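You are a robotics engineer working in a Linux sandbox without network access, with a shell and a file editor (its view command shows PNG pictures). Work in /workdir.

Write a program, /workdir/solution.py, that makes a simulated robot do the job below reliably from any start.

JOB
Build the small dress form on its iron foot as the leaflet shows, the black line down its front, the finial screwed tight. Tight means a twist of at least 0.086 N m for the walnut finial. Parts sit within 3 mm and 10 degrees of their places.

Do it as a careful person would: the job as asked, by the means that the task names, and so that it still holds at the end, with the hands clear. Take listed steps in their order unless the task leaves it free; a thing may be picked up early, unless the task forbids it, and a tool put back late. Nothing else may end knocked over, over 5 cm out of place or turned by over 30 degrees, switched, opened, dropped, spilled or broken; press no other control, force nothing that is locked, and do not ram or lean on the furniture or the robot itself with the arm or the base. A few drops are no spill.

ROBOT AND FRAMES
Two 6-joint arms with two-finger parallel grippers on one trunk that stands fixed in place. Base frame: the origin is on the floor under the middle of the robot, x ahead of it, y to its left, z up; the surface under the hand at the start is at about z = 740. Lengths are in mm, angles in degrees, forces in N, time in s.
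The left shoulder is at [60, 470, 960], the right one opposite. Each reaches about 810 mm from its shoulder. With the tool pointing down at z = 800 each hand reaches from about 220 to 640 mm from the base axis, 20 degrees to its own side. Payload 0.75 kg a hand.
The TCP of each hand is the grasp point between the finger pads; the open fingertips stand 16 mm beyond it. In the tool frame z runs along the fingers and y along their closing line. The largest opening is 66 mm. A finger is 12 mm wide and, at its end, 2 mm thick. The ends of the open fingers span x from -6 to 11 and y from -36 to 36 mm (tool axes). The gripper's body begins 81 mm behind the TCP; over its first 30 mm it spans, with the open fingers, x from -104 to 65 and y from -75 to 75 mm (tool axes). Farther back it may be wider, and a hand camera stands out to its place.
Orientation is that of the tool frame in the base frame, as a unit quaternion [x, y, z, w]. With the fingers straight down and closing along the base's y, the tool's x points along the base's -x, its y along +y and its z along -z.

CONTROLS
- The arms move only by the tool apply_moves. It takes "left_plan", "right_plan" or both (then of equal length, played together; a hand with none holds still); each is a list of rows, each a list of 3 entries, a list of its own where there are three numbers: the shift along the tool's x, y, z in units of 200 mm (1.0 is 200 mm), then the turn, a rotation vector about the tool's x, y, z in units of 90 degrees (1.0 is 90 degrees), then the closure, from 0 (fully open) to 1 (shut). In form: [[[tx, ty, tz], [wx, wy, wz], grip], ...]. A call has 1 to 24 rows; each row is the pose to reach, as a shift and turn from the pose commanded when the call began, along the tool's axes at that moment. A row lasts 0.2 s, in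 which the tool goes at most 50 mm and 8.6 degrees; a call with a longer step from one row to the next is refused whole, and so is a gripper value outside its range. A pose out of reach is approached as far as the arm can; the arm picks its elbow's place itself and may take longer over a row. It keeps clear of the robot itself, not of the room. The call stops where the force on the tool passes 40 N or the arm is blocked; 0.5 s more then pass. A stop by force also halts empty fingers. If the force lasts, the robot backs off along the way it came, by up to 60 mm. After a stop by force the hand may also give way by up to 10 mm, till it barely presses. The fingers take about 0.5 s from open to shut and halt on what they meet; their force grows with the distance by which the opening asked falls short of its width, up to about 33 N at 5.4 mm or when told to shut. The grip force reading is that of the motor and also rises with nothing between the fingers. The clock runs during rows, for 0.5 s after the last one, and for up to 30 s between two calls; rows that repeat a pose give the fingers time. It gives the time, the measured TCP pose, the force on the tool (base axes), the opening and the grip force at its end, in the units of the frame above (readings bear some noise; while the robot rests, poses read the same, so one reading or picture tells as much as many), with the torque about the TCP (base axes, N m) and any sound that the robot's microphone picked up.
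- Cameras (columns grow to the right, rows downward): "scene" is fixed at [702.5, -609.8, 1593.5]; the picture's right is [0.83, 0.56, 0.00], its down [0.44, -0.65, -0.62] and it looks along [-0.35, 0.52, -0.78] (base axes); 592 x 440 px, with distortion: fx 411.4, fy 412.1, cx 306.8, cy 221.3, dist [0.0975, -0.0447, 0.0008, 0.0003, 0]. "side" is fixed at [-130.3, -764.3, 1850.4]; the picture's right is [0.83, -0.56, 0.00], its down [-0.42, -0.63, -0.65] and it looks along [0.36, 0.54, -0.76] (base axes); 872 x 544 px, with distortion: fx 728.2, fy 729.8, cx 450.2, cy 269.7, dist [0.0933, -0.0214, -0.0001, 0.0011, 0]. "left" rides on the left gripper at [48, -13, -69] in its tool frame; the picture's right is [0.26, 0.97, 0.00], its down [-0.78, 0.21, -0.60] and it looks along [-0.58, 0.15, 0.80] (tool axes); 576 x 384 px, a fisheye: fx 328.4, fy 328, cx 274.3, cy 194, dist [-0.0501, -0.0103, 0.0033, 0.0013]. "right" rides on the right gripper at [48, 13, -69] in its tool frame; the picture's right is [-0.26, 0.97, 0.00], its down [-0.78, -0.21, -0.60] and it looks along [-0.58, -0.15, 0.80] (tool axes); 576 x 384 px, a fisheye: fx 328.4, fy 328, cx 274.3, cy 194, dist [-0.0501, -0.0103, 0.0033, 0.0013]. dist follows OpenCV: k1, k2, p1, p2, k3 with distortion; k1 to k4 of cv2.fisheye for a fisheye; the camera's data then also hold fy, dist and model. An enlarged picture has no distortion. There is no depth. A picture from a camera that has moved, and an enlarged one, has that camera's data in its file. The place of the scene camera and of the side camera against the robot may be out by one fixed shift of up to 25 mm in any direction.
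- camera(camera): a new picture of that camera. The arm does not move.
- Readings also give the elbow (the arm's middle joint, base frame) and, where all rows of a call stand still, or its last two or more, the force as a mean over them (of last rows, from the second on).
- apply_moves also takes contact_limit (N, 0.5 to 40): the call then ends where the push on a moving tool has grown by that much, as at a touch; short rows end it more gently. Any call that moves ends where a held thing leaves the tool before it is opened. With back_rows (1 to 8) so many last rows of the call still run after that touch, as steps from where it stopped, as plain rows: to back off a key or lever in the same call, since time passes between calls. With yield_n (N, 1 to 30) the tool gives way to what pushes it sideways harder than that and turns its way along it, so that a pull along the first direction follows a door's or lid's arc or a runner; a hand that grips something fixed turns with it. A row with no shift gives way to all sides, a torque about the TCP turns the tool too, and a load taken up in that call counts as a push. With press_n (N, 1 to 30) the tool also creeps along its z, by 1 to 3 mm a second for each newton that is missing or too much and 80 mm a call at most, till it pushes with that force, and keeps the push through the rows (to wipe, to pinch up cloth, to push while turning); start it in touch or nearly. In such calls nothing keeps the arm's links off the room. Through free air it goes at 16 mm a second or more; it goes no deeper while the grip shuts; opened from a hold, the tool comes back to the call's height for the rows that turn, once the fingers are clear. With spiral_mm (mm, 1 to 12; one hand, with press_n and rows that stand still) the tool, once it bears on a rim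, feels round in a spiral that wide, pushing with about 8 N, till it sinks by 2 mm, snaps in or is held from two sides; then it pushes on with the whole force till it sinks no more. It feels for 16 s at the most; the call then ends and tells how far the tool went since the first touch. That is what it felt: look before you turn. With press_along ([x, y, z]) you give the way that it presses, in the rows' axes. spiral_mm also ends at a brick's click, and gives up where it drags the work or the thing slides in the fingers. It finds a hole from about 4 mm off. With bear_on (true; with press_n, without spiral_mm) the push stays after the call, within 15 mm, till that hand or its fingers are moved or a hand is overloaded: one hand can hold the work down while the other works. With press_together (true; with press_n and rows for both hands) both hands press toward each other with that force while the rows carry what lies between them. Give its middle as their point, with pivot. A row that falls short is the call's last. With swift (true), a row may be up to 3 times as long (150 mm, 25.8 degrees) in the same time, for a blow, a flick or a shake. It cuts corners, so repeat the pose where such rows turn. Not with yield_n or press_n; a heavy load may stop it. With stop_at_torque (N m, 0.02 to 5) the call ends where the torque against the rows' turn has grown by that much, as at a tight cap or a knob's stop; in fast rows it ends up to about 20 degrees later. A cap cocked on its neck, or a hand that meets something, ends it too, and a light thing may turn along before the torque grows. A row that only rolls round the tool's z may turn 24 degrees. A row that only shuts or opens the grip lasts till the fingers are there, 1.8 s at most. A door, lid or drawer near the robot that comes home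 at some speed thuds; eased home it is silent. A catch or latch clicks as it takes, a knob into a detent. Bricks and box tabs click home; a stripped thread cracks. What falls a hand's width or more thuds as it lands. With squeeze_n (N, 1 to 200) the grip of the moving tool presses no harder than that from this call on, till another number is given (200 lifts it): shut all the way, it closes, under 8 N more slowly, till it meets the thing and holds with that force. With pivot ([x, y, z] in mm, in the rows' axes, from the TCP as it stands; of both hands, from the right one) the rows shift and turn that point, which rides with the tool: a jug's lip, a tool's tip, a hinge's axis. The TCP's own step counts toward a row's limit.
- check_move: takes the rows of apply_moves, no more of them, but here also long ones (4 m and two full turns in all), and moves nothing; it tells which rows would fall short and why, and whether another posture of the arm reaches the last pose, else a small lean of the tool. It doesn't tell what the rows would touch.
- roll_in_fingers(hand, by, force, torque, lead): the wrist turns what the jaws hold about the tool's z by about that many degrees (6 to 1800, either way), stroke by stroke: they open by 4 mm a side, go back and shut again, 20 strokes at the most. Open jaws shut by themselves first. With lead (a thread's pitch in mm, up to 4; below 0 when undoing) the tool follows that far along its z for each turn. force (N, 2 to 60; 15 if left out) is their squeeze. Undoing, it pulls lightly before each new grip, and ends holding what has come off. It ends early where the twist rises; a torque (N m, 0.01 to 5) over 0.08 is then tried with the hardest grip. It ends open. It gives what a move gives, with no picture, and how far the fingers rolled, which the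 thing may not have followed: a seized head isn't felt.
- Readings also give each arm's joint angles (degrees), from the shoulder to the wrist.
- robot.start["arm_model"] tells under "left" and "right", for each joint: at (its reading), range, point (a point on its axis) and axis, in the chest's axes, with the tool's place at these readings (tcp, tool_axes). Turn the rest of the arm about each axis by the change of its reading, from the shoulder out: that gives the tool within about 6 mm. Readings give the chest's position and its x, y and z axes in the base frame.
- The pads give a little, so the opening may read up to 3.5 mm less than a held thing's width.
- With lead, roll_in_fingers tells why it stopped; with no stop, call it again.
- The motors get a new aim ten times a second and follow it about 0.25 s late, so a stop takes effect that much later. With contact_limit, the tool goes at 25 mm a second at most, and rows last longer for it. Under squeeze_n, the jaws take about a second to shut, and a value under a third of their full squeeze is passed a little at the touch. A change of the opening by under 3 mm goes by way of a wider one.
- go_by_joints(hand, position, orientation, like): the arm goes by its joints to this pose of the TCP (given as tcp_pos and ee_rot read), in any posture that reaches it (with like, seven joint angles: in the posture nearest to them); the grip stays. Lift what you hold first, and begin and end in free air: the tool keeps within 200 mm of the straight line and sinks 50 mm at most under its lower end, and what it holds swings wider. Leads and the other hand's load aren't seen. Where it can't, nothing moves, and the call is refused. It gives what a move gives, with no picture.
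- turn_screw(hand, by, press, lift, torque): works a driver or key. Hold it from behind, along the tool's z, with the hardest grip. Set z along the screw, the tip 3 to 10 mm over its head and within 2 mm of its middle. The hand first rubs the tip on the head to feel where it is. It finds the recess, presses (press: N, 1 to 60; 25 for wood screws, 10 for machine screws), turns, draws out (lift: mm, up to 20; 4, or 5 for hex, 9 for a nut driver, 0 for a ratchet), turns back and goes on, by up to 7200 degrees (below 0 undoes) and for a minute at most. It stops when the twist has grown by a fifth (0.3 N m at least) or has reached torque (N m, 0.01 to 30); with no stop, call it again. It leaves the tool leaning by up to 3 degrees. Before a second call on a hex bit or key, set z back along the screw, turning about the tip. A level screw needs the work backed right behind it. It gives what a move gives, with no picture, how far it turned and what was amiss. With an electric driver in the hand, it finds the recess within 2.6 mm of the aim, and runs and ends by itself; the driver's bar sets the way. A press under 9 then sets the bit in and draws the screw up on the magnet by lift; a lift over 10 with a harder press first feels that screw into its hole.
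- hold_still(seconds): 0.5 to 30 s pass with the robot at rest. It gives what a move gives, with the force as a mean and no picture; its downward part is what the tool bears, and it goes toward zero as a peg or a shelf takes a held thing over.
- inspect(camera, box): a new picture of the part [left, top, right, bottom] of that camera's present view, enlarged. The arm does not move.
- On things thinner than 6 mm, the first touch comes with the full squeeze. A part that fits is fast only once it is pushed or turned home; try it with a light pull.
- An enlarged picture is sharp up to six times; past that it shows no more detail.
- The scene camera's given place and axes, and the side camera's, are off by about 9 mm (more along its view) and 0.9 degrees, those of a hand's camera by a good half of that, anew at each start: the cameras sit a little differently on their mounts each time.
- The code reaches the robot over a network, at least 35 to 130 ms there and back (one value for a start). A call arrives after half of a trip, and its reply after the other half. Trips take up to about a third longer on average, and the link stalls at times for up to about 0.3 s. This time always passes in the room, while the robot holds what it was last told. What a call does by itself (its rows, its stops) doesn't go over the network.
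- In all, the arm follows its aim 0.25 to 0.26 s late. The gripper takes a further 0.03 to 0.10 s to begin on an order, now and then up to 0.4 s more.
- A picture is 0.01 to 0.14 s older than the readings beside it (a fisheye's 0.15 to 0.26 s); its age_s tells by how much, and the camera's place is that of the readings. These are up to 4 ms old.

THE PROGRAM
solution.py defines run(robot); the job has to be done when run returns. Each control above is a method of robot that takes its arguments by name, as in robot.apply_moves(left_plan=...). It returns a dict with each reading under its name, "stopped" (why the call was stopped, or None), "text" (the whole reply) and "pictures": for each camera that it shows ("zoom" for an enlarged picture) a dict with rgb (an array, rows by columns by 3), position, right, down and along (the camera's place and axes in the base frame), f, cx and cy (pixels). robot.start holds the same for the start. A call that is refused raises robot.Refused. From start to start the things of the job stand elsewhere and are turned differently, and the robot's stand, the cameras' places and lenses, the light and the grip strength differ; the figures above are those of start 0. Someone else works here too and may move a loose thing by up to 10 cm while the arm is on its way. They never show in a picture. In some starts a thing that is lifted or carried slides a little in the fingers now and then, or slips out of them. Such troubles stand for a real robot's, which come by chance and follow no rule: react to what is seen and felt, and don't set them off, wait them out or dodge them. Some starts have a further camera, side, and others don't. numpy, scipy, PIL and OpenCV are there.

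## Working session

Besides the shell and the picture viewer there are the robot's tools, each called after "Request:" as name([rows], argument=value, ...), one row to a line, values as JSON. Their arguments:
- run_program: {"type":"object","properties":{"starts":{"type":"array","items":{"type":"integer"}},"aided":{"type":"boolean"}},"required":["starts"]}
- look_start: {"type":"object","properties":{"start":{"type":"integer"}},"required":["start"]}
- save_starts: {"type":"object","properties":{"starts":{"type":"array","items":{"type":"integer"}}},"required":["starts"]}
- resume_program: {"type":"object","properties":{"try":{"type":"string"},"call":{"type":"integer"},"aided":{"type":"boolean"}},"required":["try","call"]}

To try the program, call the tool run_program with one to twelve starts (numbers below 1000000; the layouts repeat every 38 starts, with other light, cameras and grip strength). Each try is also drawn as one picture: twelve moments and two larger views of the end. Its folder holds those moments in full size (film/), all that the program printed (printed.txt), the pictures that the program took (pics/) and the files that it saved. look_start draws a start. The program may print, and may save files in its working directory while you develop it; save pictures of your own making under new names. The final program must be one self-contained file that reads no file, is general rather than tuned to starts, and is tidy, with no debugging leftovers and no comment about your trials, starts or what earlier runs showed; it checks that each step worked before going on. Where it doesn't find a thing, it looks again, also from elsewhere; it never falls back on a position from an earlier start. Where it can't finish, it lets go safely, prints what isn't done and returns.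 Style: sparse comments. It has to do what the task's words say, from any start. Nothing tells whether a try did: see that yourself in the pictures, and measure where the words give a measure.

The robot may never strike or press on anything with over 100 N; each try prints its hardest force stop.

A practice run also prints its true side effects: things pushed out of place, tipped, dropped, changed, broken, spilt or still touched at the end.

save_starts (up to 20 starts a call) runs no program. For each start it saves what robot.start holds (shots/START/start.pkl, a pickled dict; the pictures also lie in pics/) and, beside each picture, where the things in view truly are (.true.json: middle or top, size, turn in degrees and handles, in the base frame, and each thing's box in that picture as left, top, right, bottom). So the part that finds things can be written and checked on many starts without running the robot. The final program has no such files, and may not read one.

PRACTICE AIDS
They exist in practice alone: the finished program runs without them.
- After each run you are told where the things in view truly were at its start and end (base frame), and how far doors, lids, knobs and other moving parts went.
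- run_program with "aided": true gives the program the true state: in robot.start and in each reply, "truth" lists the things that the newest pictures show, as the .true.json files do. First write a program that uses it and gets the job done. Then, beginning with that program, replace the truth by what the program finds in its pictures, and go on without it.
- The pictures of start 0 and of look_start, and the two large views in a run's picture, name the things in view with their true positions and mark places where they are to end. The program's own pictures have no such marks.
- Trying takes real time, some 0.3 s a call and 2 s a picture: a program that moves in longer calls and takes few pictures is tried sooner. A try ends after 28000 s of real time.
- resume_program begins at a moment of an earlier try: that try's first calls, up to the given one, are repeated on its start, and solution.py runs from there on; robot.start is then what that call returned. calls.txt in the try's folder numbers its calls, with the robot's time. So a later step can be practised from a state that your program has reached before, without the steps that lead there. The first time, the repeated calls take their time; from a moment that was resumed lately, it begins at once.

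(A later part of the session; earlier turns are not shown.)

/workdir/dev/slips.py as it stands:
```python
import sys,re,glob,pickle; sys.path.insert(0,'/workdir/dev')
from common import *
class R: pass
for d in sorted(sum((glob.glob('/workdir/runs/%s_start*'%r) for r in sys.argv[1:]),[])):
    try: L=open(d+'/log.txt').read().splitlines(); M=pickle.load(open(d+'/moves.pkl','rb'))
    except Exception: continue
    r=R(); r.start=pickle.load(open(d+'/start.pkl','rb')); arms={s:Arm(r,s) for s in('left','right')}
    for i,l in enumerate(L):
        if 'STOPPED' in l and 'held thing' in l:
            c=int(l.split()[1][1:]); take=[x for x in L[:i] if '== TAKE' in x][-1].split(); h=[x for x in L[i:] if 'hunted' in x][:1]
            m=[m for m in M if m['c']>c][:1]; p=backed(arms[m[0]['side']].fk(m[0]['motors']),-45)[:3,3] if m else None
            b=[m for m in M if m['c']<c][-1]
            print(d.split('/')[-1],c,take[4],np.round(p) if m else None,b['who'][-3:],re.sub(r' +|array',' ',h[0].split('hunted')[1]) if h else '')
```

Request:
run_program(starts=[4,15,16,38,39,44,46,49,51,52,55,48])

```text
start 4: the program ran to its end; ended at 869 s after 555 calls; force stops 0; side effects: none; picture: runs/020_start4/film.png
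truly, at the start (base frame, mm): black iron foot middle [569.0, -7.0, 763.0], turned 69.0 degrees; walnut column middle [404.0, 95.0, 781.0], turned 97.0 degrees; walnut hem plate middle [385.0, 228.0, 760.0], turned 86.0 degrees; linen hem section middle [349.0, -335.0, 765.0], turned -106.0 degrees; linen hip section middle [576.0, 247.0, 765.0], turned -178.0 degrees; linen belly section middle [624.0, -203.0, 765.0], turned -79.0 degrees; linen waist section middle [482.0, 381.0, 765.0], turned -169.0 degrees; linen rib section middle [328.0, -149.0, 765.0], turned -142.0 degrees; linen bust section middle [321.0, 127.0, 765.0], turned 101.0 degrees; linen shoulder section middle [491.0, -147.0, 765.0], turned -102.0 degrees; linen neck middle [501.0, -318.0, 769.0], turned -12.0 degrees; silver neck ring middle [299.0, 265.0, 753.0], turned -83.0 degrees; walnut finial middle [425.0, 48.0, 761.0], turned -29.0 degrees; dress form work board middle [463.0, -2.0, 744.0], turned -91.0 degrees
truly, at the end (base frame, mm): black iron foot middle [432.0, 238.0, 763.0], turned 69.0 degrees; walnut column middle [432.0, 239.0, 801.0], turned 69.0 degrees; walnut hem plate middle [430.0, 239.0, 835.0], turned 71.0 degrees; linen hem section middle [429.0, 239.0, 853.0], turned 69.0 degrees; linen hip section middle [429.0, 240.0, 877.0], turned 69.0 degrees; linen belly section middle [430.0, 239.0, 901.0], turned 70.0 degrees; linen waist section middle [431.0, 239.0, 925.0], turned 70.0 degrees; linen rib section middle [434.0, 238.0, 949.0], turned 71.0 degrees; linen bust section middle [435.0, 238.0, 973.0], turned 72.0 degrees; linen shoulder section middle [432.0, 239.0, 997.0], turned 71.0 degrees; linen neck middle [430.0, 240.0, 1024.0], turned 71.0 degrees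; silver neck ring middle [430.0, 239.0, 1029.0], turned 48.0 degrees; walnut finial middle [430.0, 240.0, 1047.0], turned -126.0 degrees
The dress form is built and its finial is tight.

start 15: the program ran to its end; ended at 839 s after 524 calls; force stops 0; side effects: none; picture: runs/020_start15/film.png
truly, at the start (base frame, mm): black iron foot middle [510.0, 8.0, 763.0], turned -110.0 degrees; walnut column middle [570.0, 282.0, 781.0], turned 157.0 degrees; walnut hem plate middle [562.0, 159.0, 760.0], turned -134.0 degrees; linen hem section middle [334.0, -317.0, 765.0], turned 118.0 degrees; linen hip section middle [356.0, 170.0, 765.0], turned 159.0 degrees; linen belly section middle [552.0, -221.0, 765.0], turned 27.0 degrees; linen waist section middle [340.0, 397.0, 762.0], turned 94.0 degrees; linen rib section middle [338.0, -137.0, 765.0], turned -119.0 degrees; linen bust section middle [489.0, 287.0, 765.0], turned -117.0 degrees; linen shoulder section middle [508.0, -406.0, 765.0], turned -88.0 degrees; linen neck middle [471.0, -193.0, 769.0], turned -16.0 degrees; silver neck ring middle [411.0, -140.0, 754.0], turned -176.0 degrees; walnut finial middle [305.0, 35.0, 761.0], turned -12.0 degrees; dress form work board middle [462.0, -10.0, 744.0], turned -90.0 degrees; dress form leaflet middle [782.0, 86.0, 873.0], turned -82.0 degrees
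truly, at the end (base frame, mm): black iron foot middle [408.0, 185.0, 763.0], turned -108.0 degrees; walnut column middle [408.0, 185.0, 801.0], turned -108.0 degrees; walnut hem plate middle [409.0, 184.0, 835.0], turned -107.0 degrees; linen hem section middle [410.0, 184.0, 853.0], turned -109.0 degrees; linen hip section middle [410.0, 184.0, 877.0], turned -110.0 degrees; linen belly section middle [409.0, 184.0, 901.0], turned -109.0 degrees; linen waist section middle [408.0, 184.0, 925.0], turned -108.0 degrees; linen rib section middle [405.0, 185.0, 949.0], turned -107.0 degrees; linen bust section middle [404.0, 185.0, 973.0], turned -106.0 degrees; linen shoulder section middle [407.0, 185.0, 997.0], turned -108.0 degrees; linen neck middle [409.0, 184.0, 1024.0], turned -107.0 degrees; silver neck ring middle [409.0, 184.0, 1029.0], turned -131.0 degrees; walnut finial middle [409.0, 184.0, 1047.0], turned -12.0 degrees
The dress form is built and its finial is tight.

start 16: the program ran to its end; ended at 859 s after 540 calls; force stops 0; side effects: none; picture: runs/020_start16/film.png
truly, at the start (base frame, mm): black iron foot middle [545.0, 12.0, 763.0], turned -89.0 degrees; walnut column middle [605.0, 223.0, 781.0], turned 84.0 degrees; walnut hem plate middle [538.0, 311.0, 760.0], turned -64.0 degrees; linen hem section middle [356.0, -390.0, 765.0], turned -26.0 degrees; linen hip section middle [479.0, 179.0, 765.0], turned 9.0 degrees; linen belly section middle [581.0, -264.0, 765.0], turned 27.0 degrees; linen waist section middle [361.0, 349.0, 765.0], turned 72.0 degrees; linen rib section middle [524.0, -379.0, 765.0], turned 152.0 degrees; linen bust section middle [341.0, -66.0, 765.0], turned 10.0 degrees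; linen shoulder section middle [543.0, -135.0, 765.0], turned -116.0 degrees; linen neck middle [308.0, -214.0, 769.0], turned 103.0 degrees; silver neck ring middle [567.0, 114.0, 754.0], turned 154.0 degrees; walnut finial middle [346.0, 48.0, 761.0], turned -89.0 degrees; dress form work board middle [461.0, -1.0, 744.0], turned -89.0 degrees
truly, at the end (base frame, mm): black iron foot middle [448.0, -239.0, 763.0], turned -88.0 degrees; walnut column middle [448.0, -239.0, 801.0], turned -90.0 degrees; walnut hem plate middle [450.0, -239.0, 835.0], turned -90.0 degrees; linen hem section middle [450.0, -239.0, 853.0], turned -92.0 degrees; linen hip section middle [450.0, -239.0, 877.0], turned -92.0 degrees; linen belly section middle [449.0, -239.0, 901.0], turned -92.0 degrees; linen waist section middle [447.0, -240.0, 925.0], turned -91.0 degrees; linen rib section middle [444.0, -240.0, 949.0], turned -90.0 degrees; linen bust section middle [443.0, -240.0, 973.0], turned -88.0 degrees; linen shoulder section middle [446.0, -240.0, 997.0], turned -88.0 degrees; linen neck middle [448.0, -240.0, 1024.0], turned -88.0 degrees; silver neck ring middle [447.0, -240.0, 1029.0], turned 100.0 degrees; walnut finial middle [448.0, -240.0, 1047.0], turned -140.0 degrees
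The dress form is built and its finial is tight.

start 38: the program ran to its end; ended at 722 s after 469 calls; force stops 0; side effects: none; picture: runs/020_start38/film.png
truly, at the start (base frame, mm): black iron foot middle [522.0, -60.0, 763.0], turned -90.0 degrees; walnut column middle [375.0, 62.0, 781.0], turned 30.0 degrees; walnut hem plate middle [406.0, 267.0, 760.0], turned 85.0 degrees; linen hem section middle [433.0, -435.0, 765.0], turned 43.0 degrees; linen hip section middle [480.0, 83.0, 765.0], turned -113.0 degrees; linen belly section middle [578.0, -378.0, 765.0], turned 178.0 degrees; linen waist section middle [315.0, 297.0, 765.0], turned 48.0 degrees; linen rib section middle [597.0, -228.0, 765.0], turned -24.0 degrees; linen bust section middle [306.0, 53.0, 765.0], turned 85.0 degrees; linen shoulder section middle [353.0, -269.0, 765.0], turned -22.0 degrees; linen neck middle [551.0, -305.0, 769.0], turned 177.0 degrees; silver neck ring middle [373.0, -58.0, 754.0], turned -175.0 degrees; walnut finial middle [427.0, -23.0, 761.0], turned 56.0 degrees; dress form work board middle [462.0, -60.0, 744.0], turned -90.0 degrees
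truly, at the end (base frame, mm): black iron foot middle [424.0, -214.0, 763.0], turned -89.0 degrees; walnut column middle [424.0, -214.0, 801.0], turned -90.0 degrees; walnut hem plate middle [425.0, -214.0, 835.0], turned -89.0 degrees; linen hem section middle [426.0, -214.0, 853.0], turned -91.0 degrees; linen hip section middle [426.0, -214.0, 877.0], turned -92.0 degrees; linen belly section middle [425.0, -215.0, 901.0], turned -91.0 degrees; linen waist section middle [423.0, -215.0, 925.0], turned -90.0 degrees; linen rib section middle [420.0, -215.0, 949.0], turned -88.0 degrees; linen bust section middle [419.0, -215.0, 973.0], turned -88.0 degrees; linen shoulder section middle [422.0, -215.0, 997.0], turned -90.0 degrees; linen neck middle [424.0, -215.0, 1024.0], turned -89.0 degrees; silver neck ring middle [424.0, -215.0, 1029.0], turned 157.0 degrees; walnut finial middle [424.0, -215.0, 1047.0], turned 22.0 degrees
The dress form is built and its finial is tight.

start 39: the program ran to its end; ended at 825 s after 514 calls; force stops 0; side effects: none; picture: runs/020_start39/film.png
truly, at the start (base frame, mm): black iron foot middle [504.0, -142.0, 763.0], turned -107.0 degrees; walnut column middle [319.0, -52.0, 781.0], turned 8.0 degrees; walnut hem plate middle [335.0, 197.0, 760.0], turned -118.0 degrees; linen hem section middle [376.0, -558.0, 763.0], turned -36.0 degrees; linen hip section middle [314.0, 73.0, 765.0], turned 81.0 degrees; linen belly section middle [494.0, -522.0, 765.0], turned 50.0 degrees; linen waist section middle [428.0, 247.0, 763.0], turned 50.0 degrees; linen rib section middle [304.0, -285.0, 765.0], turned -45.0 degrees; linen bust section middle [545.0, 149.0, 765.0], turned 37.0 degrees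; linen shoulder section middle [518.0, -317.0, 765.0], turned -126.0 degrees; linen neck middle [581.0, -442.0, 769.0], turned 39.0 degrees; silver neck ring middle [401.0, 13.0, 754.0], turned -73.0 degrees; walnut finial middle [345.0, -94.0, 761.0], turned -173.0 degrees; dress form work board middle [423.0, -155.0, 744.0], turned -89.0 degrees; dress form leaflet middle [752.0, -131.0, 873.0], turned -79.0 degrees
truly, at the end (base frame, mm): black iron foot middle [430.0, -209.0, 763.0], turned -107.0 degrees; walnut column middle [430.0, -209.0, 801.0], turned -104.0 degrees; walnut hem plate middle [431.0, -210.0, 835.0], turned -105.0 degrees; linen hem section middle [432.0, -210.0, 853.0], turned -107.0 degrees; linen hip section middle [432.0, -209.0, 877.0], turned -107.0 degrees; linen belly section middle [431.0, -209.0, 901.0], turned -106.0 degrees; linen waist section middle [429.0, -208.0, 925.0], turned -106.0 degrees; linen rib section middle [426.0, -208.0, 949.0], turned -106.0 degrees; linen bust section middle [425.0, -208.0, 973.0], turned -105.0 degrees; linen shoulder section middle [428.0, -209.0, 997.0], turned -105.0 degrees; linen neck middle [429.0, -209.0, 1024.0], turned -105.0 degrees; silver neck ring middle [429.0, -210.0, 1029.0], turned -100.0 degrees; walnut finial middle [429.0, -209.0, 1047.0], turned 151.0 degrees
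The dress form is built and its finial is tight.

start 44: the program ran to its end; ended at 720 s after 484 calls; force stops 0; side effects: none; picture: runs/020_start44/film.png
truly, at the start (base frame, mm): black iron foot middle [522.0, -160.0, 763.0], turned -90.0 degrees; walnut column middle [425.0, -77.0, 781.0], turned -18.0 degrees; walnut hem plate middle [581.0, 123.0, 760.0], turned -74.0 degrees; linen hem section middle [333.0, -448.0, 765.0], turned -70.0 degrees; linen hip section middle [450.0, 103.0, 765.0], turned 119.0 degrees; linen belly section middle [417.0, -229.0, 765.0], turned -91.0 degrees; linen waist section middle [406.0, 241.0, 763.0], turned 11.0 degrees; linen rib section middle [512.0, -540.0, 765.0], turned 67.0 degrees; linen bust section middle [540.0, -26.0, 765.0], turned 136.0 degrees; linen shoulder section middle [366.0, -571.0, 761.0], turned 2.0 degrees; linen neck middle [417.0, -449.0, 769.0], turned -14.0 degrees; silver neck ring middle [519.0, -281.0, 754.0], turned 168.0 degrees; walnut finial middle [356.0, -129.0, 761.0], turned 36.0 degrees; dress form work board middle [462.0, -160.0, 744.0], turned -90.0 degrees
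truly, at the end (base frame, mm): black iron foot middle [444.0, -235.0, 763.0], turned -90.0 degrees; walnut column middle [444.0, -235.0, 801.0], turned -90.0 degrees; walnut hem plate middle [445.0, -235.0, 835.0], turned -90.0 degrees; linen hem section middle [446.0, -235.0, 853.0], turned -91.0 degrees; linen hip section middle [446.0, -235.0, 877.0], turned -90.0 degrees; linen belly section middle [445.0, -235.0, 901.0], turned -89.0 degrees; linen waist section middle [443.0, -235.0, 925.0], turned -89.0 degrees; linen rib section middle [440.0, -236.0, 949.0], turned -87.0 degrees; linen bust section middle [439.0, -236.0, 973.0], turned -87.0 degrees; linen shoulder section middle [442.0, -236.0, 997.0], turned -88.0 degrees; linen neck middle [444.0, -236.0, 1024.0], turned -88.0 degrees; silver neck ring middle [443.0, -236.0, 1029.0], turned -177.0 degrees; walnut finial middle [444.0, -236.0, 1047.0], turned 4.0 degrees
The dress form is built and its finial is tight.

start 46: the program ran to its end; ended at 773 s after 507 calls; force stops 0; side effects: none; picture: runs/020_start46/film.png
truly, at the start (base frame, mm): black iron foot middle [505.0, -75.0, 763.0], turned 17.0 degrees; walnut column middle [592.0, 36.0, 772.0], turned -172.0 degrees; walnut hem plate middle [458.0, 261.0, 760.0], turned -75.0 degrees; linen hem section middle [361.0, -117.0, 765.0], turned -78.0 degrees; linen hip section middle [400.0, 101.0, 765.0], turned -24.0 degrees; linen belly section middle [402.0, -464.0, 763.0], turned 176.0 degrees; linen waist section middle [333.0, 284.0, 765.0], turned -77.0 degrees; linen rib section middle [523.0, -312.0, 765.0], turned -4.0 degrees; linen bust section middle [286.0, 125.0, 765.0], turned -76.0 degrees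; linen shoulder section middle [308.0, -298.0, 765.0], turned 146.0 degrees; linen neck middle [514.0, -398.0, 769.0], turned -71.0 degrees; silver neck ring middle [395.0, 14.0, 754.0], turned -25.0 degrees; walnut finial middle [297.0, -10.0, 761.0], turned -90.0 degrees; dress form work board middle [412.0, -60.0, 744.0], turned -90.0 degrees
truly, at the end (base frame, mm): black iron foot middle [396.0, -176.0, 763.0], turned 17.0 degrees; walnut column middle [396.0, -176.0, 801.0], turned 18.0 degrees; walnut hem plate middle [395.0, -174.0, 835.0], turned 20.0 degrees; linen hem section middle [395.0, -174.0, 853.0], turned 18.0 degrees; linen hip section middle [395.0, -174.0, 877.0], turned 17.0 degrees; linen belly section middle [395.0, -175.0, 901.0], turned 17.0 degrees; linen waist section middle [395.0, -176.0, 925.0], turned 17.0 degrees; linen rib section middle [396.0, -179.0, 949.0], turned 18.0 degrees; linen bust section middle [396.0, -180.0, 973.0], turned 18.0 degrees; linen shoulder section middle [395.0, -177.0, 997.0], turned 16.0 degrees; linen neck middle [394.0, -175.0, 1024.0], turned 17.0 degrees; silver neck ring middle [394.0, -175.0, 1029.0], turned -45.0 degrees; walnut finial middle [394.0, -175.0, 1047.0], turned -132.0 degrees
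The dress form is built and its finial is tight.

start 49: the program ran to its end; ended at 880 s after 572 calls; force stops 0; side effects: none; picture: runs/020_start49/film.png
truly, at the start (base frame, mm): black iron foot middle [514.0, -38.0, 763.0], turned -89.0 degrees; walnut column middle [474.0, 280.0, 781.0], turned -77.0 degrees; walnut hem plate middle [462.0, 97.0, 760.0], turned 103.0 degrees; linen hem section middle [322.0, -394.0, 765.0], turned 131.0 degrees; linen hip section middle [371.0, 147.0, 765.0], turned -108.0 degrees; linen belly section middle [543.0, -356.0, 765.0], turned 11.0 degrees; linen waist section middle [381.0, 304.0, 765.0], turned 140.0 degrees; linen rib section middle [363.0, -184.0, 765.0], turned 47.0 degrees; linen bust section middle [578.0, 254.0, 765.0], turned -149.0 degrees; linen shoulder section middle [464.0, -199.0, 765.0], turned -116.0 degrees; linen neck middle [591.0, -177.0, 769.0], turned 79.0 degrees; silver neck ring middle [297.0, -43.0, 754.0], turned 123.0 degrees; walnut finial middle [321.0, 24.0, 761.0], turned 77.0 degrees; dress form work board middle [454.0, -38.0, 744.0], turned -89.0 degrees; dress form leaflet middle [771.0, -123.0, 873.0], turned -100.0 degrees
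truly, at the end (base frame, mm): black iron foot middle [459.0, -257.0, 763.0], turned -88.0 degrees; walnut column middle [459.0, -257.0, 801.0], turned -89.0 degrees; walnut hem plate middle [461.0, -256.0, 835.0], turned -89.0 degrees; linen hem section middle [461.0, -256.0, 853.0], turned -91.0 degrees; linen hip section middle [461.0, -256.0, 877.0], turned -91.0 degrees; linen belly section middle [460.0, -256.0, 901.0], turned -90.0 degrees; linen waist section middle [459.0, -256.0, 925.0], turned -89.0 degrees; linen rib section middle [456.0, -257.0, 949.0], turned -88.0 degrees; linen bust section middle [455.0, -257.0, 973.0], turned -88.0 degrees; linen shoulder section middle [458.0, -257.0, 997.0], turned -89.0 degrees; linen neck middle [460.0, -257.0, 1024.0], turned -88.0 degrees; silver neck ring middle [459.0, -257.0, 1029.0], turned 65.0 degrees; walnut finial middle [460.0, -257.0, 1047.0], turned 26.0 degrees
The dress form is built and its finial is tight.

start 51: the program ran to its end; ended at 752 s after 510 calls; force stops 0; side effects: none; picture: runs/020_start51/film.png
truly, at the start (base frame, mm): black iron foot middle [522.0, -110.0, 763.0], turned -90.0 degrees; walnut column middle [300.0, 164.0, 781.0], turned -156.0 degrees; walnut hem plate middle [472.0, 288.0, 758.0], turned 148.0 degrees; linen hem section middle [350.0, -229.0, 765.0], turned -165.0 degrees; linen hip section middle [499.0, 181.0, 765.0], turned -92.0 degrees; linen belly section middle [626.0, -305.0, 765.0], turned -98.0 degrees; linen waist section middle [606.0, 171.0, 765.0], turned 105.0 degrees; linen rib section middle [540.0, -388.0, 765.0], turned 67.0 degrees; linen bust section middle [351.0, 68.0, 765.0], turned 45.0 degrees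; linen shoulder section middle [525.0, -227.0, 765.0], turned -165.0 degrees; linen neck middle [488.0, -558.0, 760.0], turned -62.0 degrees; silver neck ring middle [304.0, -414.0, 754.0], turned -15.0 degrees; walnut finial middle [347.0, -60.0, 761.0], turned -90.0 degrees; dress form work board middle [462.0, -110.0, 744.0], turned -90.0 degrees; dress form leaflet middle [811.0, -117.0, 873.0], turned -85.0 degrees
truly, at the end (base frame, mm): black iron foot middle [448.0, -245.0, 763.0], turned -89.0 degrees; walnut column middle [448.0, -244.0, 801.0], turned -90.0 degrees; walnut hem plate middle [450.0, -245.0, 835.0], turned -89.0 degrees; linen hem section middle [450.0, -245.0, 853.0], turned -91.0 degrees; linen hip section middle [450.0, -245.0, 877.0], turned -91.0 degrees; linen belly section middle [449.0, -245.0, 901.0], turned -90.0 degrees; linen waist section middle [448.0, -245.0, 925.0], turned -89.0 degrees; linen rib section middle [445.0, -245.0, 949.0], turned -87.0 degrees; linen bust section middle [444.0, -246.0, 973.0], turned -87.0 degrees; linen shoulder section middle [447.0, -246.0, 997.0], turned -88.0 degrees; linen neck middle [448.0, -246.0, 1024.0], turned -87.0 degrees; silver neck ring middle [448.0, -247.0, 1029.0], turned -3.0 degrees; walnut finial middle [448.0, -246.0, 1047.0], turned -130.0 degrees
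The dress form is built and its finial is tight.

start 52: the program ran to its end; ended at 863 s after 549 calls; force stops 0; side effects: none; picture: runs/020_start52/film.png
truly, at the start (base frame, mm): black iron foot middle [504.0, 38.0, 763.0], turned -90.0 degrees; walnut column middle [544.0, 301.0, 781.0], turned -117.0 degrees; walnut hem plate middle [449.0, 165.0, 760.0], turned -156.0 degrees; linen hem section middle [384.0, -365.0, 763.0], turned -130.0 degrees; linen hip section middle [312.0, 207.0, 765.0], turned -78.0 degrees; linen belly section middle [599.0, -205.0, 765.0], turned -176.0 degrees; linen waist section middle [335.0, 387.0, 765.0], turned 83.0 degrees; linen rib section middle [325.0, -108.0, 765.0], turned 97.0 degrees; linen bust section middle [532.0, 390.0, 765.0], turned -157.0 degrees; linen shoulder section middle [452.0, -179.0, 765.0], turned -79.0 degrees; linen neck middle [539.0, -311.0, 769.0], turned 12.0 degrees; silver neck ring middle [308.0, -39.0, 754.0], turned 87.0 degrees; walnut finial middle [392.0, 89.0, 761.0], turned -143.0 degrees; dress form work board middle [444.0, 38.0, 744.0], turned -90.0 degrees
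truly, at the end (base frame, mm): black iron foot middle [432.0, 211.0, 763.0], turned -91.0 degrees; walnut column middle [431.0, 211.0, 801.0], turned -91.0 degrees; walnut hem plate middle [433.0, 211.0, 835.0], turned -88.0 degrees; linen hem section middle [434.0, 211.0, 853.0], turned -90.0 degrees; linen hip section middle [434.0, 211.0, 877.0], turned -91.0 degrees; linen belly section middle [432.0, 211.0, 901.0], turned -90.0 degrees; linen waist section middle [431.0, 211.0, 925.0], turned -89.0 degrees; linen rib section middle [428.0, 211.0, 949.0], turned -88.0 degrees; linen bust section middle [426.0, 211.0, 973.0], turned -88.0 degrees; linen shoulder section middle [430.0, 212.0, 997.0], turned -90.0 degrees; linen neck middle [431.0, 212.0, 1024.0], turned -89.0 degrees; silver neck ring middle [430.0, 212.0, 1029.0], turned 107.0 degrees; walnut finial middle [431.0, 212.0, 1047.0], turned -156.0 degrees
The dress form is built and its finial is tight.

start 55: the program ran to its end; ended at 756 s after 521 calls; force stops 0; side effects: none; picture: runs/020_start55/film.png
truly, at the start (base frame, mm): black iron foot middle [534.0, 5.0, 763.0], turned -39.0 degrees; walnut column middle [563.0, 138.0, 781.0], turned -103.0 degrees; walnut hem plate middle [564.0, 276.0, 760.0], turned 151.0 degrees; linen hem section middle [361.0, -369.0, 765.0], turned 87.0 degrees; linen hip section middle [433.0, 212.0, 765.0], turned -94.0 degrees; linen belly section middle [547.0, -152.0, 765.0], turned 78.0 degrees; linen waist section middle [311.0, 376.0, 765.0], turned 159.0 degrees; linen rib section middle [397.0, -141.0, 765.0], turned 55.0 degrees; linen bust section middle [429.0, 379.0, 765.0], turned -6.0 degrees; linen shoulder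 section middle [610.0, -288.0, 765.0], turned -156.0 degrees; linen neck middle [358.0, -277.0, 769.0], turned 109.0 degrees; silver neck ring middle [336.0, 101.0, 754.0], turned 80.0 degrees; walnut finial middle [349.0, 43.0, 761.0], turned -89.0 degrees; dress form work board middle [465.0, -4.0, 744.0], turned -89.0 degrees
truly, at the end (base frame, mm): black iron foot middle [422.0, 214.0, 763.0], turned -34.0 degrees; walnut column middle [421.0, 215.0, 801.0], turned -33.0 degrees; walnut hem plate middle [422.0, 216.0, 835.0], turned -31.0 degrees; linen hem section middle [422.0, 216.0, 853.0], turned -33.0 degrees; linen hip section middle [422.0, 217.0, 877.0], turned -34.0 degrees; linen belly section middle [421.0, 216.0, 901.0], turned -34.0 degrees; linen waist section middle [420.0, 215.0, 925.0], turned -32.0 degrees; linen rib section middle [419.0, 212.0, 949.0], turned -33.0 degrees; linen bust section middle [418.0, 212.0, 973.0], turned -33.0 degrees; linen shoulder section middle [420.0, 214.0, 997.0], turned -35.0 degrees; linen neck middle [422.0, 216.0, 1024.0], turned -35.0 degrees; silver neck ring middle [422.0, 216.0, 1029.0], turned 104.0 degrees; walnut finial middle [422.0, 216.0, 1047.0], turned -96.0 degrees
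The dress form is built and its finial is tight.

start 48: the program ran to its end; ended at 808 s after 539 calls; force stops 0; side effects: none; picture: runs/020_start48/film.png
truly, at the start (base frame, mm): black iron foot middle [558.0, 284.0, 763.0], turned 13.0 degrees; walnut column middle [660.0, 428.0, 754.0], turned 89.0 degrees; walnut hem plate middle [448.0, 612.0, 760.0], turned 30.0 degrees; linen hem section middle [418.0, -96.0, 765.0], turned 26.0 degrees; linen hip section middle [502.0, 411.0, 765.0], turned 12.0 degrees; linen belly section middle [563.0, 18.0, 765.0], turned -13.0 degrees; linen waist section middle [319.0, 327.0, 765.0], turned 126.0 degrees; linen rib section middle [362.0, 180.0, 765.0], turned 0.0 degrees; linen bust section middle [571.0, 535.0, 765.0], turned 178.0 degrees; linen shoulder section middle [584.0, 152.0, 765.0], turned 41.0 degrees; linen neck middle [328.0, -23.0, 769.0], turned 18.0 degrees; silver neck ring middle [436.0, 206.0, 754.0], turned 109.0 degrees; walnut finial middle [431.0, 340.0, 761.0], turned -77.0 degrees; dress form work board middle [462.0, 290.0, 744.0], turned -90.0 degrees
truly, at the end (base frame, mm): black iron foot middle [448.0, 469.0, 763.0], turned 13.0 degrees; walnut column middle [448.0, 469.0, 801.0], turned 13.0 degrees; walnut hem plate middle [447.0, 470.0, 835.0], turned 14.0 degrees; linen hem section middle [447.0, 471.0, 853.0], turned 13.0 degrees; linen hip section middle [446.0, 471.0, 877.0], turned 13.0 degrees; linen belly section middle [447.0, 470.0, 901.0], turned 15.0 degrees; linen waist section middle [447.0, 469.0, 925.0], turned 15.0 degrees; linen rib section middle [447.0, 466.0, 949.0], turned 15.0 degrees; linen bust section middle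 [447.0, 465.0, 973.0], turned 16.0 degrees; linen shoulder section middle [446.0, 468.0, 997.0], turned 15.0 degrees; linen neck middle [446.0, 469.0, 1024.0], turned 15.0 degrees; silver neck ring middle [446.0, 469.0, 1029.0], turned 160.0 degrees; walnut finial middle [446.0, 469.0, 1047.0], turned -64.0 degrees; dress form work board middle [462.0, 290.0, 744.0], turned -90.0 degrees
The dress form is built and its finial is tight.
```

```bash
cd /workdir && ls && ls dev src && wc -l src/*.py && ls -d */ | head -50
```

```text
__pycache__
dev
pics
runs
shots
solution.py
src
start0
dev:
a_geom.py
base0.py
build.py
common.py
e1.py
e2.py
e3.py
ed.py
hooks.py
kin.py
lg.sh
lib.py
mock.sh
mont.py
mounts013.pkl
mv.py
mv2.py
sf.pkl
shapefit.py
slips.py
stats.sh
t_cover.py
t_look.py
t_mock.py
t_plan.py
t_scan.py
t_survey.py
t_tips.py
t_tips2.py
t_tips3.py
w.py
x1.py
x2.py
x3.py
x4.py
x5.py

src:
a_geom.py
b_parts.py
c_vision.py
d_arm.py
e_bench.py
f_plan.py
g_job.py
  181 src/a_geom.py
  126 src/b_parts.py
  250 src/c_vision.py
  168 src/d_arm.py
  309 src/e_bench.py
  380 src/f_plan.py
  542 src/g_job.py
 1956 total
__pycache__/
dev/
pics/
runs/
shots/
src/
start0/
```

```bash
cd /workdir && cat dev/stats.sh && dev/stats.sh 020 && python3 dev/slips.py 020
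```

```text
#!/bin/bash
# stats.sh RUN
for d in /workdir/runs/$1_start*; do f=$d/log.txt; echo "$(basename $d) $(grep -h ' tips' $f | awk '{printf "%s ",$4}') cen$(grep centred $f | head -1 | sed 's/.*centred//; s/  */ /g') stir:$(awk '/== TAKE/{p=$5} /lower [0-9.-]+ [35] /{printf " %s",p}' $f) | none:$(grep 'look.*NONE' $f | awk '{printf " %s",$6}')"; done
020_start15 95.7 95.1  cen [-0.3 -0.3 -0. ] stir: plate | none: waist
020_start16 96.2 97.0  cen [-0.3 0.3 -0. ] stir: shoulder | none: plate
020_start38 94.2 96.3  cen [-0.3 0.6 0. ] stir: column waist rib finial | none:
020_start39 96.5 96.2  cen [-0.3 0.6 0. ] stir: hip belly | none:
020_start4 96.9 95.1  cen [ 0. -0.7 0. ] stir: column belly rib neck finial | none:
020_start44 96.0 95.9  cen [-0.3 0.6 -0. ] stir: column | none: belly
020_start46 96.4 96.4  cen [-0.5 0.2 -0. ] stir: column belly shoulder | none: rib
020_start48 96.0 96.8  cen [ 0. -0.5 0. ] stir: hem | none:
020_start49 95.1 95.6  cen [-0.3 0.4 0. ] stir: | none:
020_start51 96.5 94.3  cen [-0.1 0.4 -0. ] stir: | none:
020_start52 95.9 97.1  cen [ 0. -0.3 0. ] stir: column ring ring ring ring ring ring ring ring ring ring | none:
020_start55 95.9 96.7  cen [-0.2 -0.2 -0. ] stir: | none:
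020_start16 329 shoulder [ 578. -369.  937.] ['pick', 'glide', 'follow']  [('shoulder', ( ([ 597.2, -352.6, 747.6]), 0))]
020_start4 431 finial [ 421.  184. 1109.] ['pick', 'glide', 'follow']  [('finial', ( ([409.2, 93.3, 750.9]), 0))]
020_start48 387 ring [ 452.  466. 1101.] ['pick', 'glide', 'follow']  [('ring', ( ([490.4, 363.6, 749.7]), 0))]
020_start51 327 shoulder [ 379. -425.  994.] ['pick', 'glide', 'follow']  [('shoulder', ( ([ 396.1, -429.3, 749.2]), 0))]
```

```bash
cd /workdir && grep -h -i "TROUBLE" runs/020_start*/log.txt | cut -c1-220; echo; grep -i "twist" runs/020_start*/log.txt | cut -c1-220 | tail -40
```

```text
 325.0 c201 TROUBLE the waist is not where it was
 180.3 c103 TROUBLE the plate is not where it was
 522.5 c329 TROUBLE the right arm stopped: stopped in row 8 (right hand): the held thing left the tool; the commanded pose is now the measured one
 539.1 c339 TROUBLE a pose is out of the right arm's reach
 271.1 c170 TROUBLE the belly has shifted in the fingers
 670.5 c431 TROUBLE the left arm stopped: stopped in row 13 (left hand): the held thing left the tool; the commanded pose is now the measured one
  61.5 c26 TROUBLE the belly is not where it was
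 398.5 c255 TROUBLE the rib is not where it was
 168.7 c95 TROUBLE the column has shifted in the fingers
 581.7 c387 TROUBLE the left arm stopped: stopped in row 17 (left hand): the held thing left the tool; the commanded pose is now the measured one
 229.6 c138 TROUBLE the plate has shifted in the fingers
 254.2 c157 TROUBLE the plate has shifted in the fingers
 481.2 c322 TROUBLE the rib has shifted in the fingers
 478.5 c327 TROUBLE the right arm stopped: stopped in row 17 (right hand): the held thing left the tool; the commanded pose is now the measured one

runs/020_start52/log.txt: 750.0 c485 twist 0.04 33.7 25.0
runs/020_start52/log.txt: 751.6 c486 twist 0.05 130.3 25.0
runs/020_start52/log.txt: 763.0 c494 twist 0.07 -63.3 24.5
runs/020_start52/log.txt: 764.7 c495 twist 0.03 33.4 24.5
runs/020_start52/log.txt: 766.4 c496 twist 0.04 129.9 24.5
runs/020_start52/log.txt: 777.0 c503 twist 0.03 -63.2 25.0
runs/020_start52/log.txt: 778.8 c504 twist 0.01 33.9 25.0
runs/020_start52/log.txt: 780.4 c505 twist 0.05 130.2 25.0
runs/020_start52/log.txt: 795.4 c514 twist 0.02 -63.2 24.5
runs/020_start52/log.txt: 800.1 c515 twist 0.05 33.5 24.5
runs/020_start52/log.txt: 804.8 c516 twist 0.08 130.2 24.5
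runs/020_start52/log.txt: 817.9 c524 twist 0.05 -62.5 24.8
runs/020_start52/log.txt: 822.5 c525 twist 0.01 34.1 24.8
runs/020_start52/log.txt: 827.1 c526 twist 0.02 130.6 24.8
runs/020_start52/log.txt: 840.8 c533 twist 0.04 -80.9 25.0
runs/020_start52/log.txt: 844.3 c537 twists [ 0.  0.  0.  8. 13. 13. 14.] 4.0
runs/020_start55/log.txt: 635.1 c439 twist 0.04 -63.3 25.0
runs/020_start55/log.txt: 636.6 c440 twist 0.03 33.5 25.0
runs/020_start55/log.txt: 638.2 c441 twist 0.02 130.1 25.0
runs/020_start55/log.txt: 648.4 c449 twist 0.06 -62.8 24.5
runs/020_start55/log.txt: 650.0 c450 twist 0.04 33.7 24.5
runs/020_start55/log.txt: 651.5 c451 twist 0.00 130.3 24.5
runs/020_start55/log.txt: 660.1 c458 twist 0.00 -63.3 25.0
runs/020_start55/log.txt: 661.7 c459 twist 0.06 33.6 25.0
runs/020_start55/log.txt: 663.3 c460 twist 0.06 130.5 25.0
runs/020_start55/log.txt: 672.6 c468 twist 0.03 -62.8 25.0
runs/020_start55/log.txt: 674.1 c469 twist 0.03 33.7 25.0
runs/020_start55/log.txt: 675.8 c470 twist 0.06 130.6 25.0
runs/020_start55/log.txt: 685.0 c477 twist 0.03 -63.2 24.6
runs/020_start55/log.txt: 686.6 c478 twist 0.07 33.4 24.6
runs/020_start55/log.txt: 688.1 c479 twist 0.02 130.2 24.6
runs/020_start55/log.txt: 696.6 c486 twist 0.05 -62.9 25.1
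runs/020_start55/log.txt: 698.2 c487 twist 0.04 33.6 25.1
runs/020_start55/log.txt: 699.7 c488 twist 0.01 130.1 25.1
runs/020_start55/log.txt: 710.9 c495 twist 0.02 -62.9 24.5
runs/020_start55/log.txt: 715.5 c496 twist 0.04 33.9 24.5
runs/020_start55/log.txt: 720.1 c497 twist 0.04 130.5 24.5
runs/020_start55/log.txt: 732.7 c505 twist 0.11 -62.8 25.1
runs/020_start55/log.txt: 736.1 c506 twist 0.11 -29.7 25.1
runs/020_start55/log.txt: 738.5 c509 twists [ 0.  0.  0. 13. 16. 15.] 4.0
```

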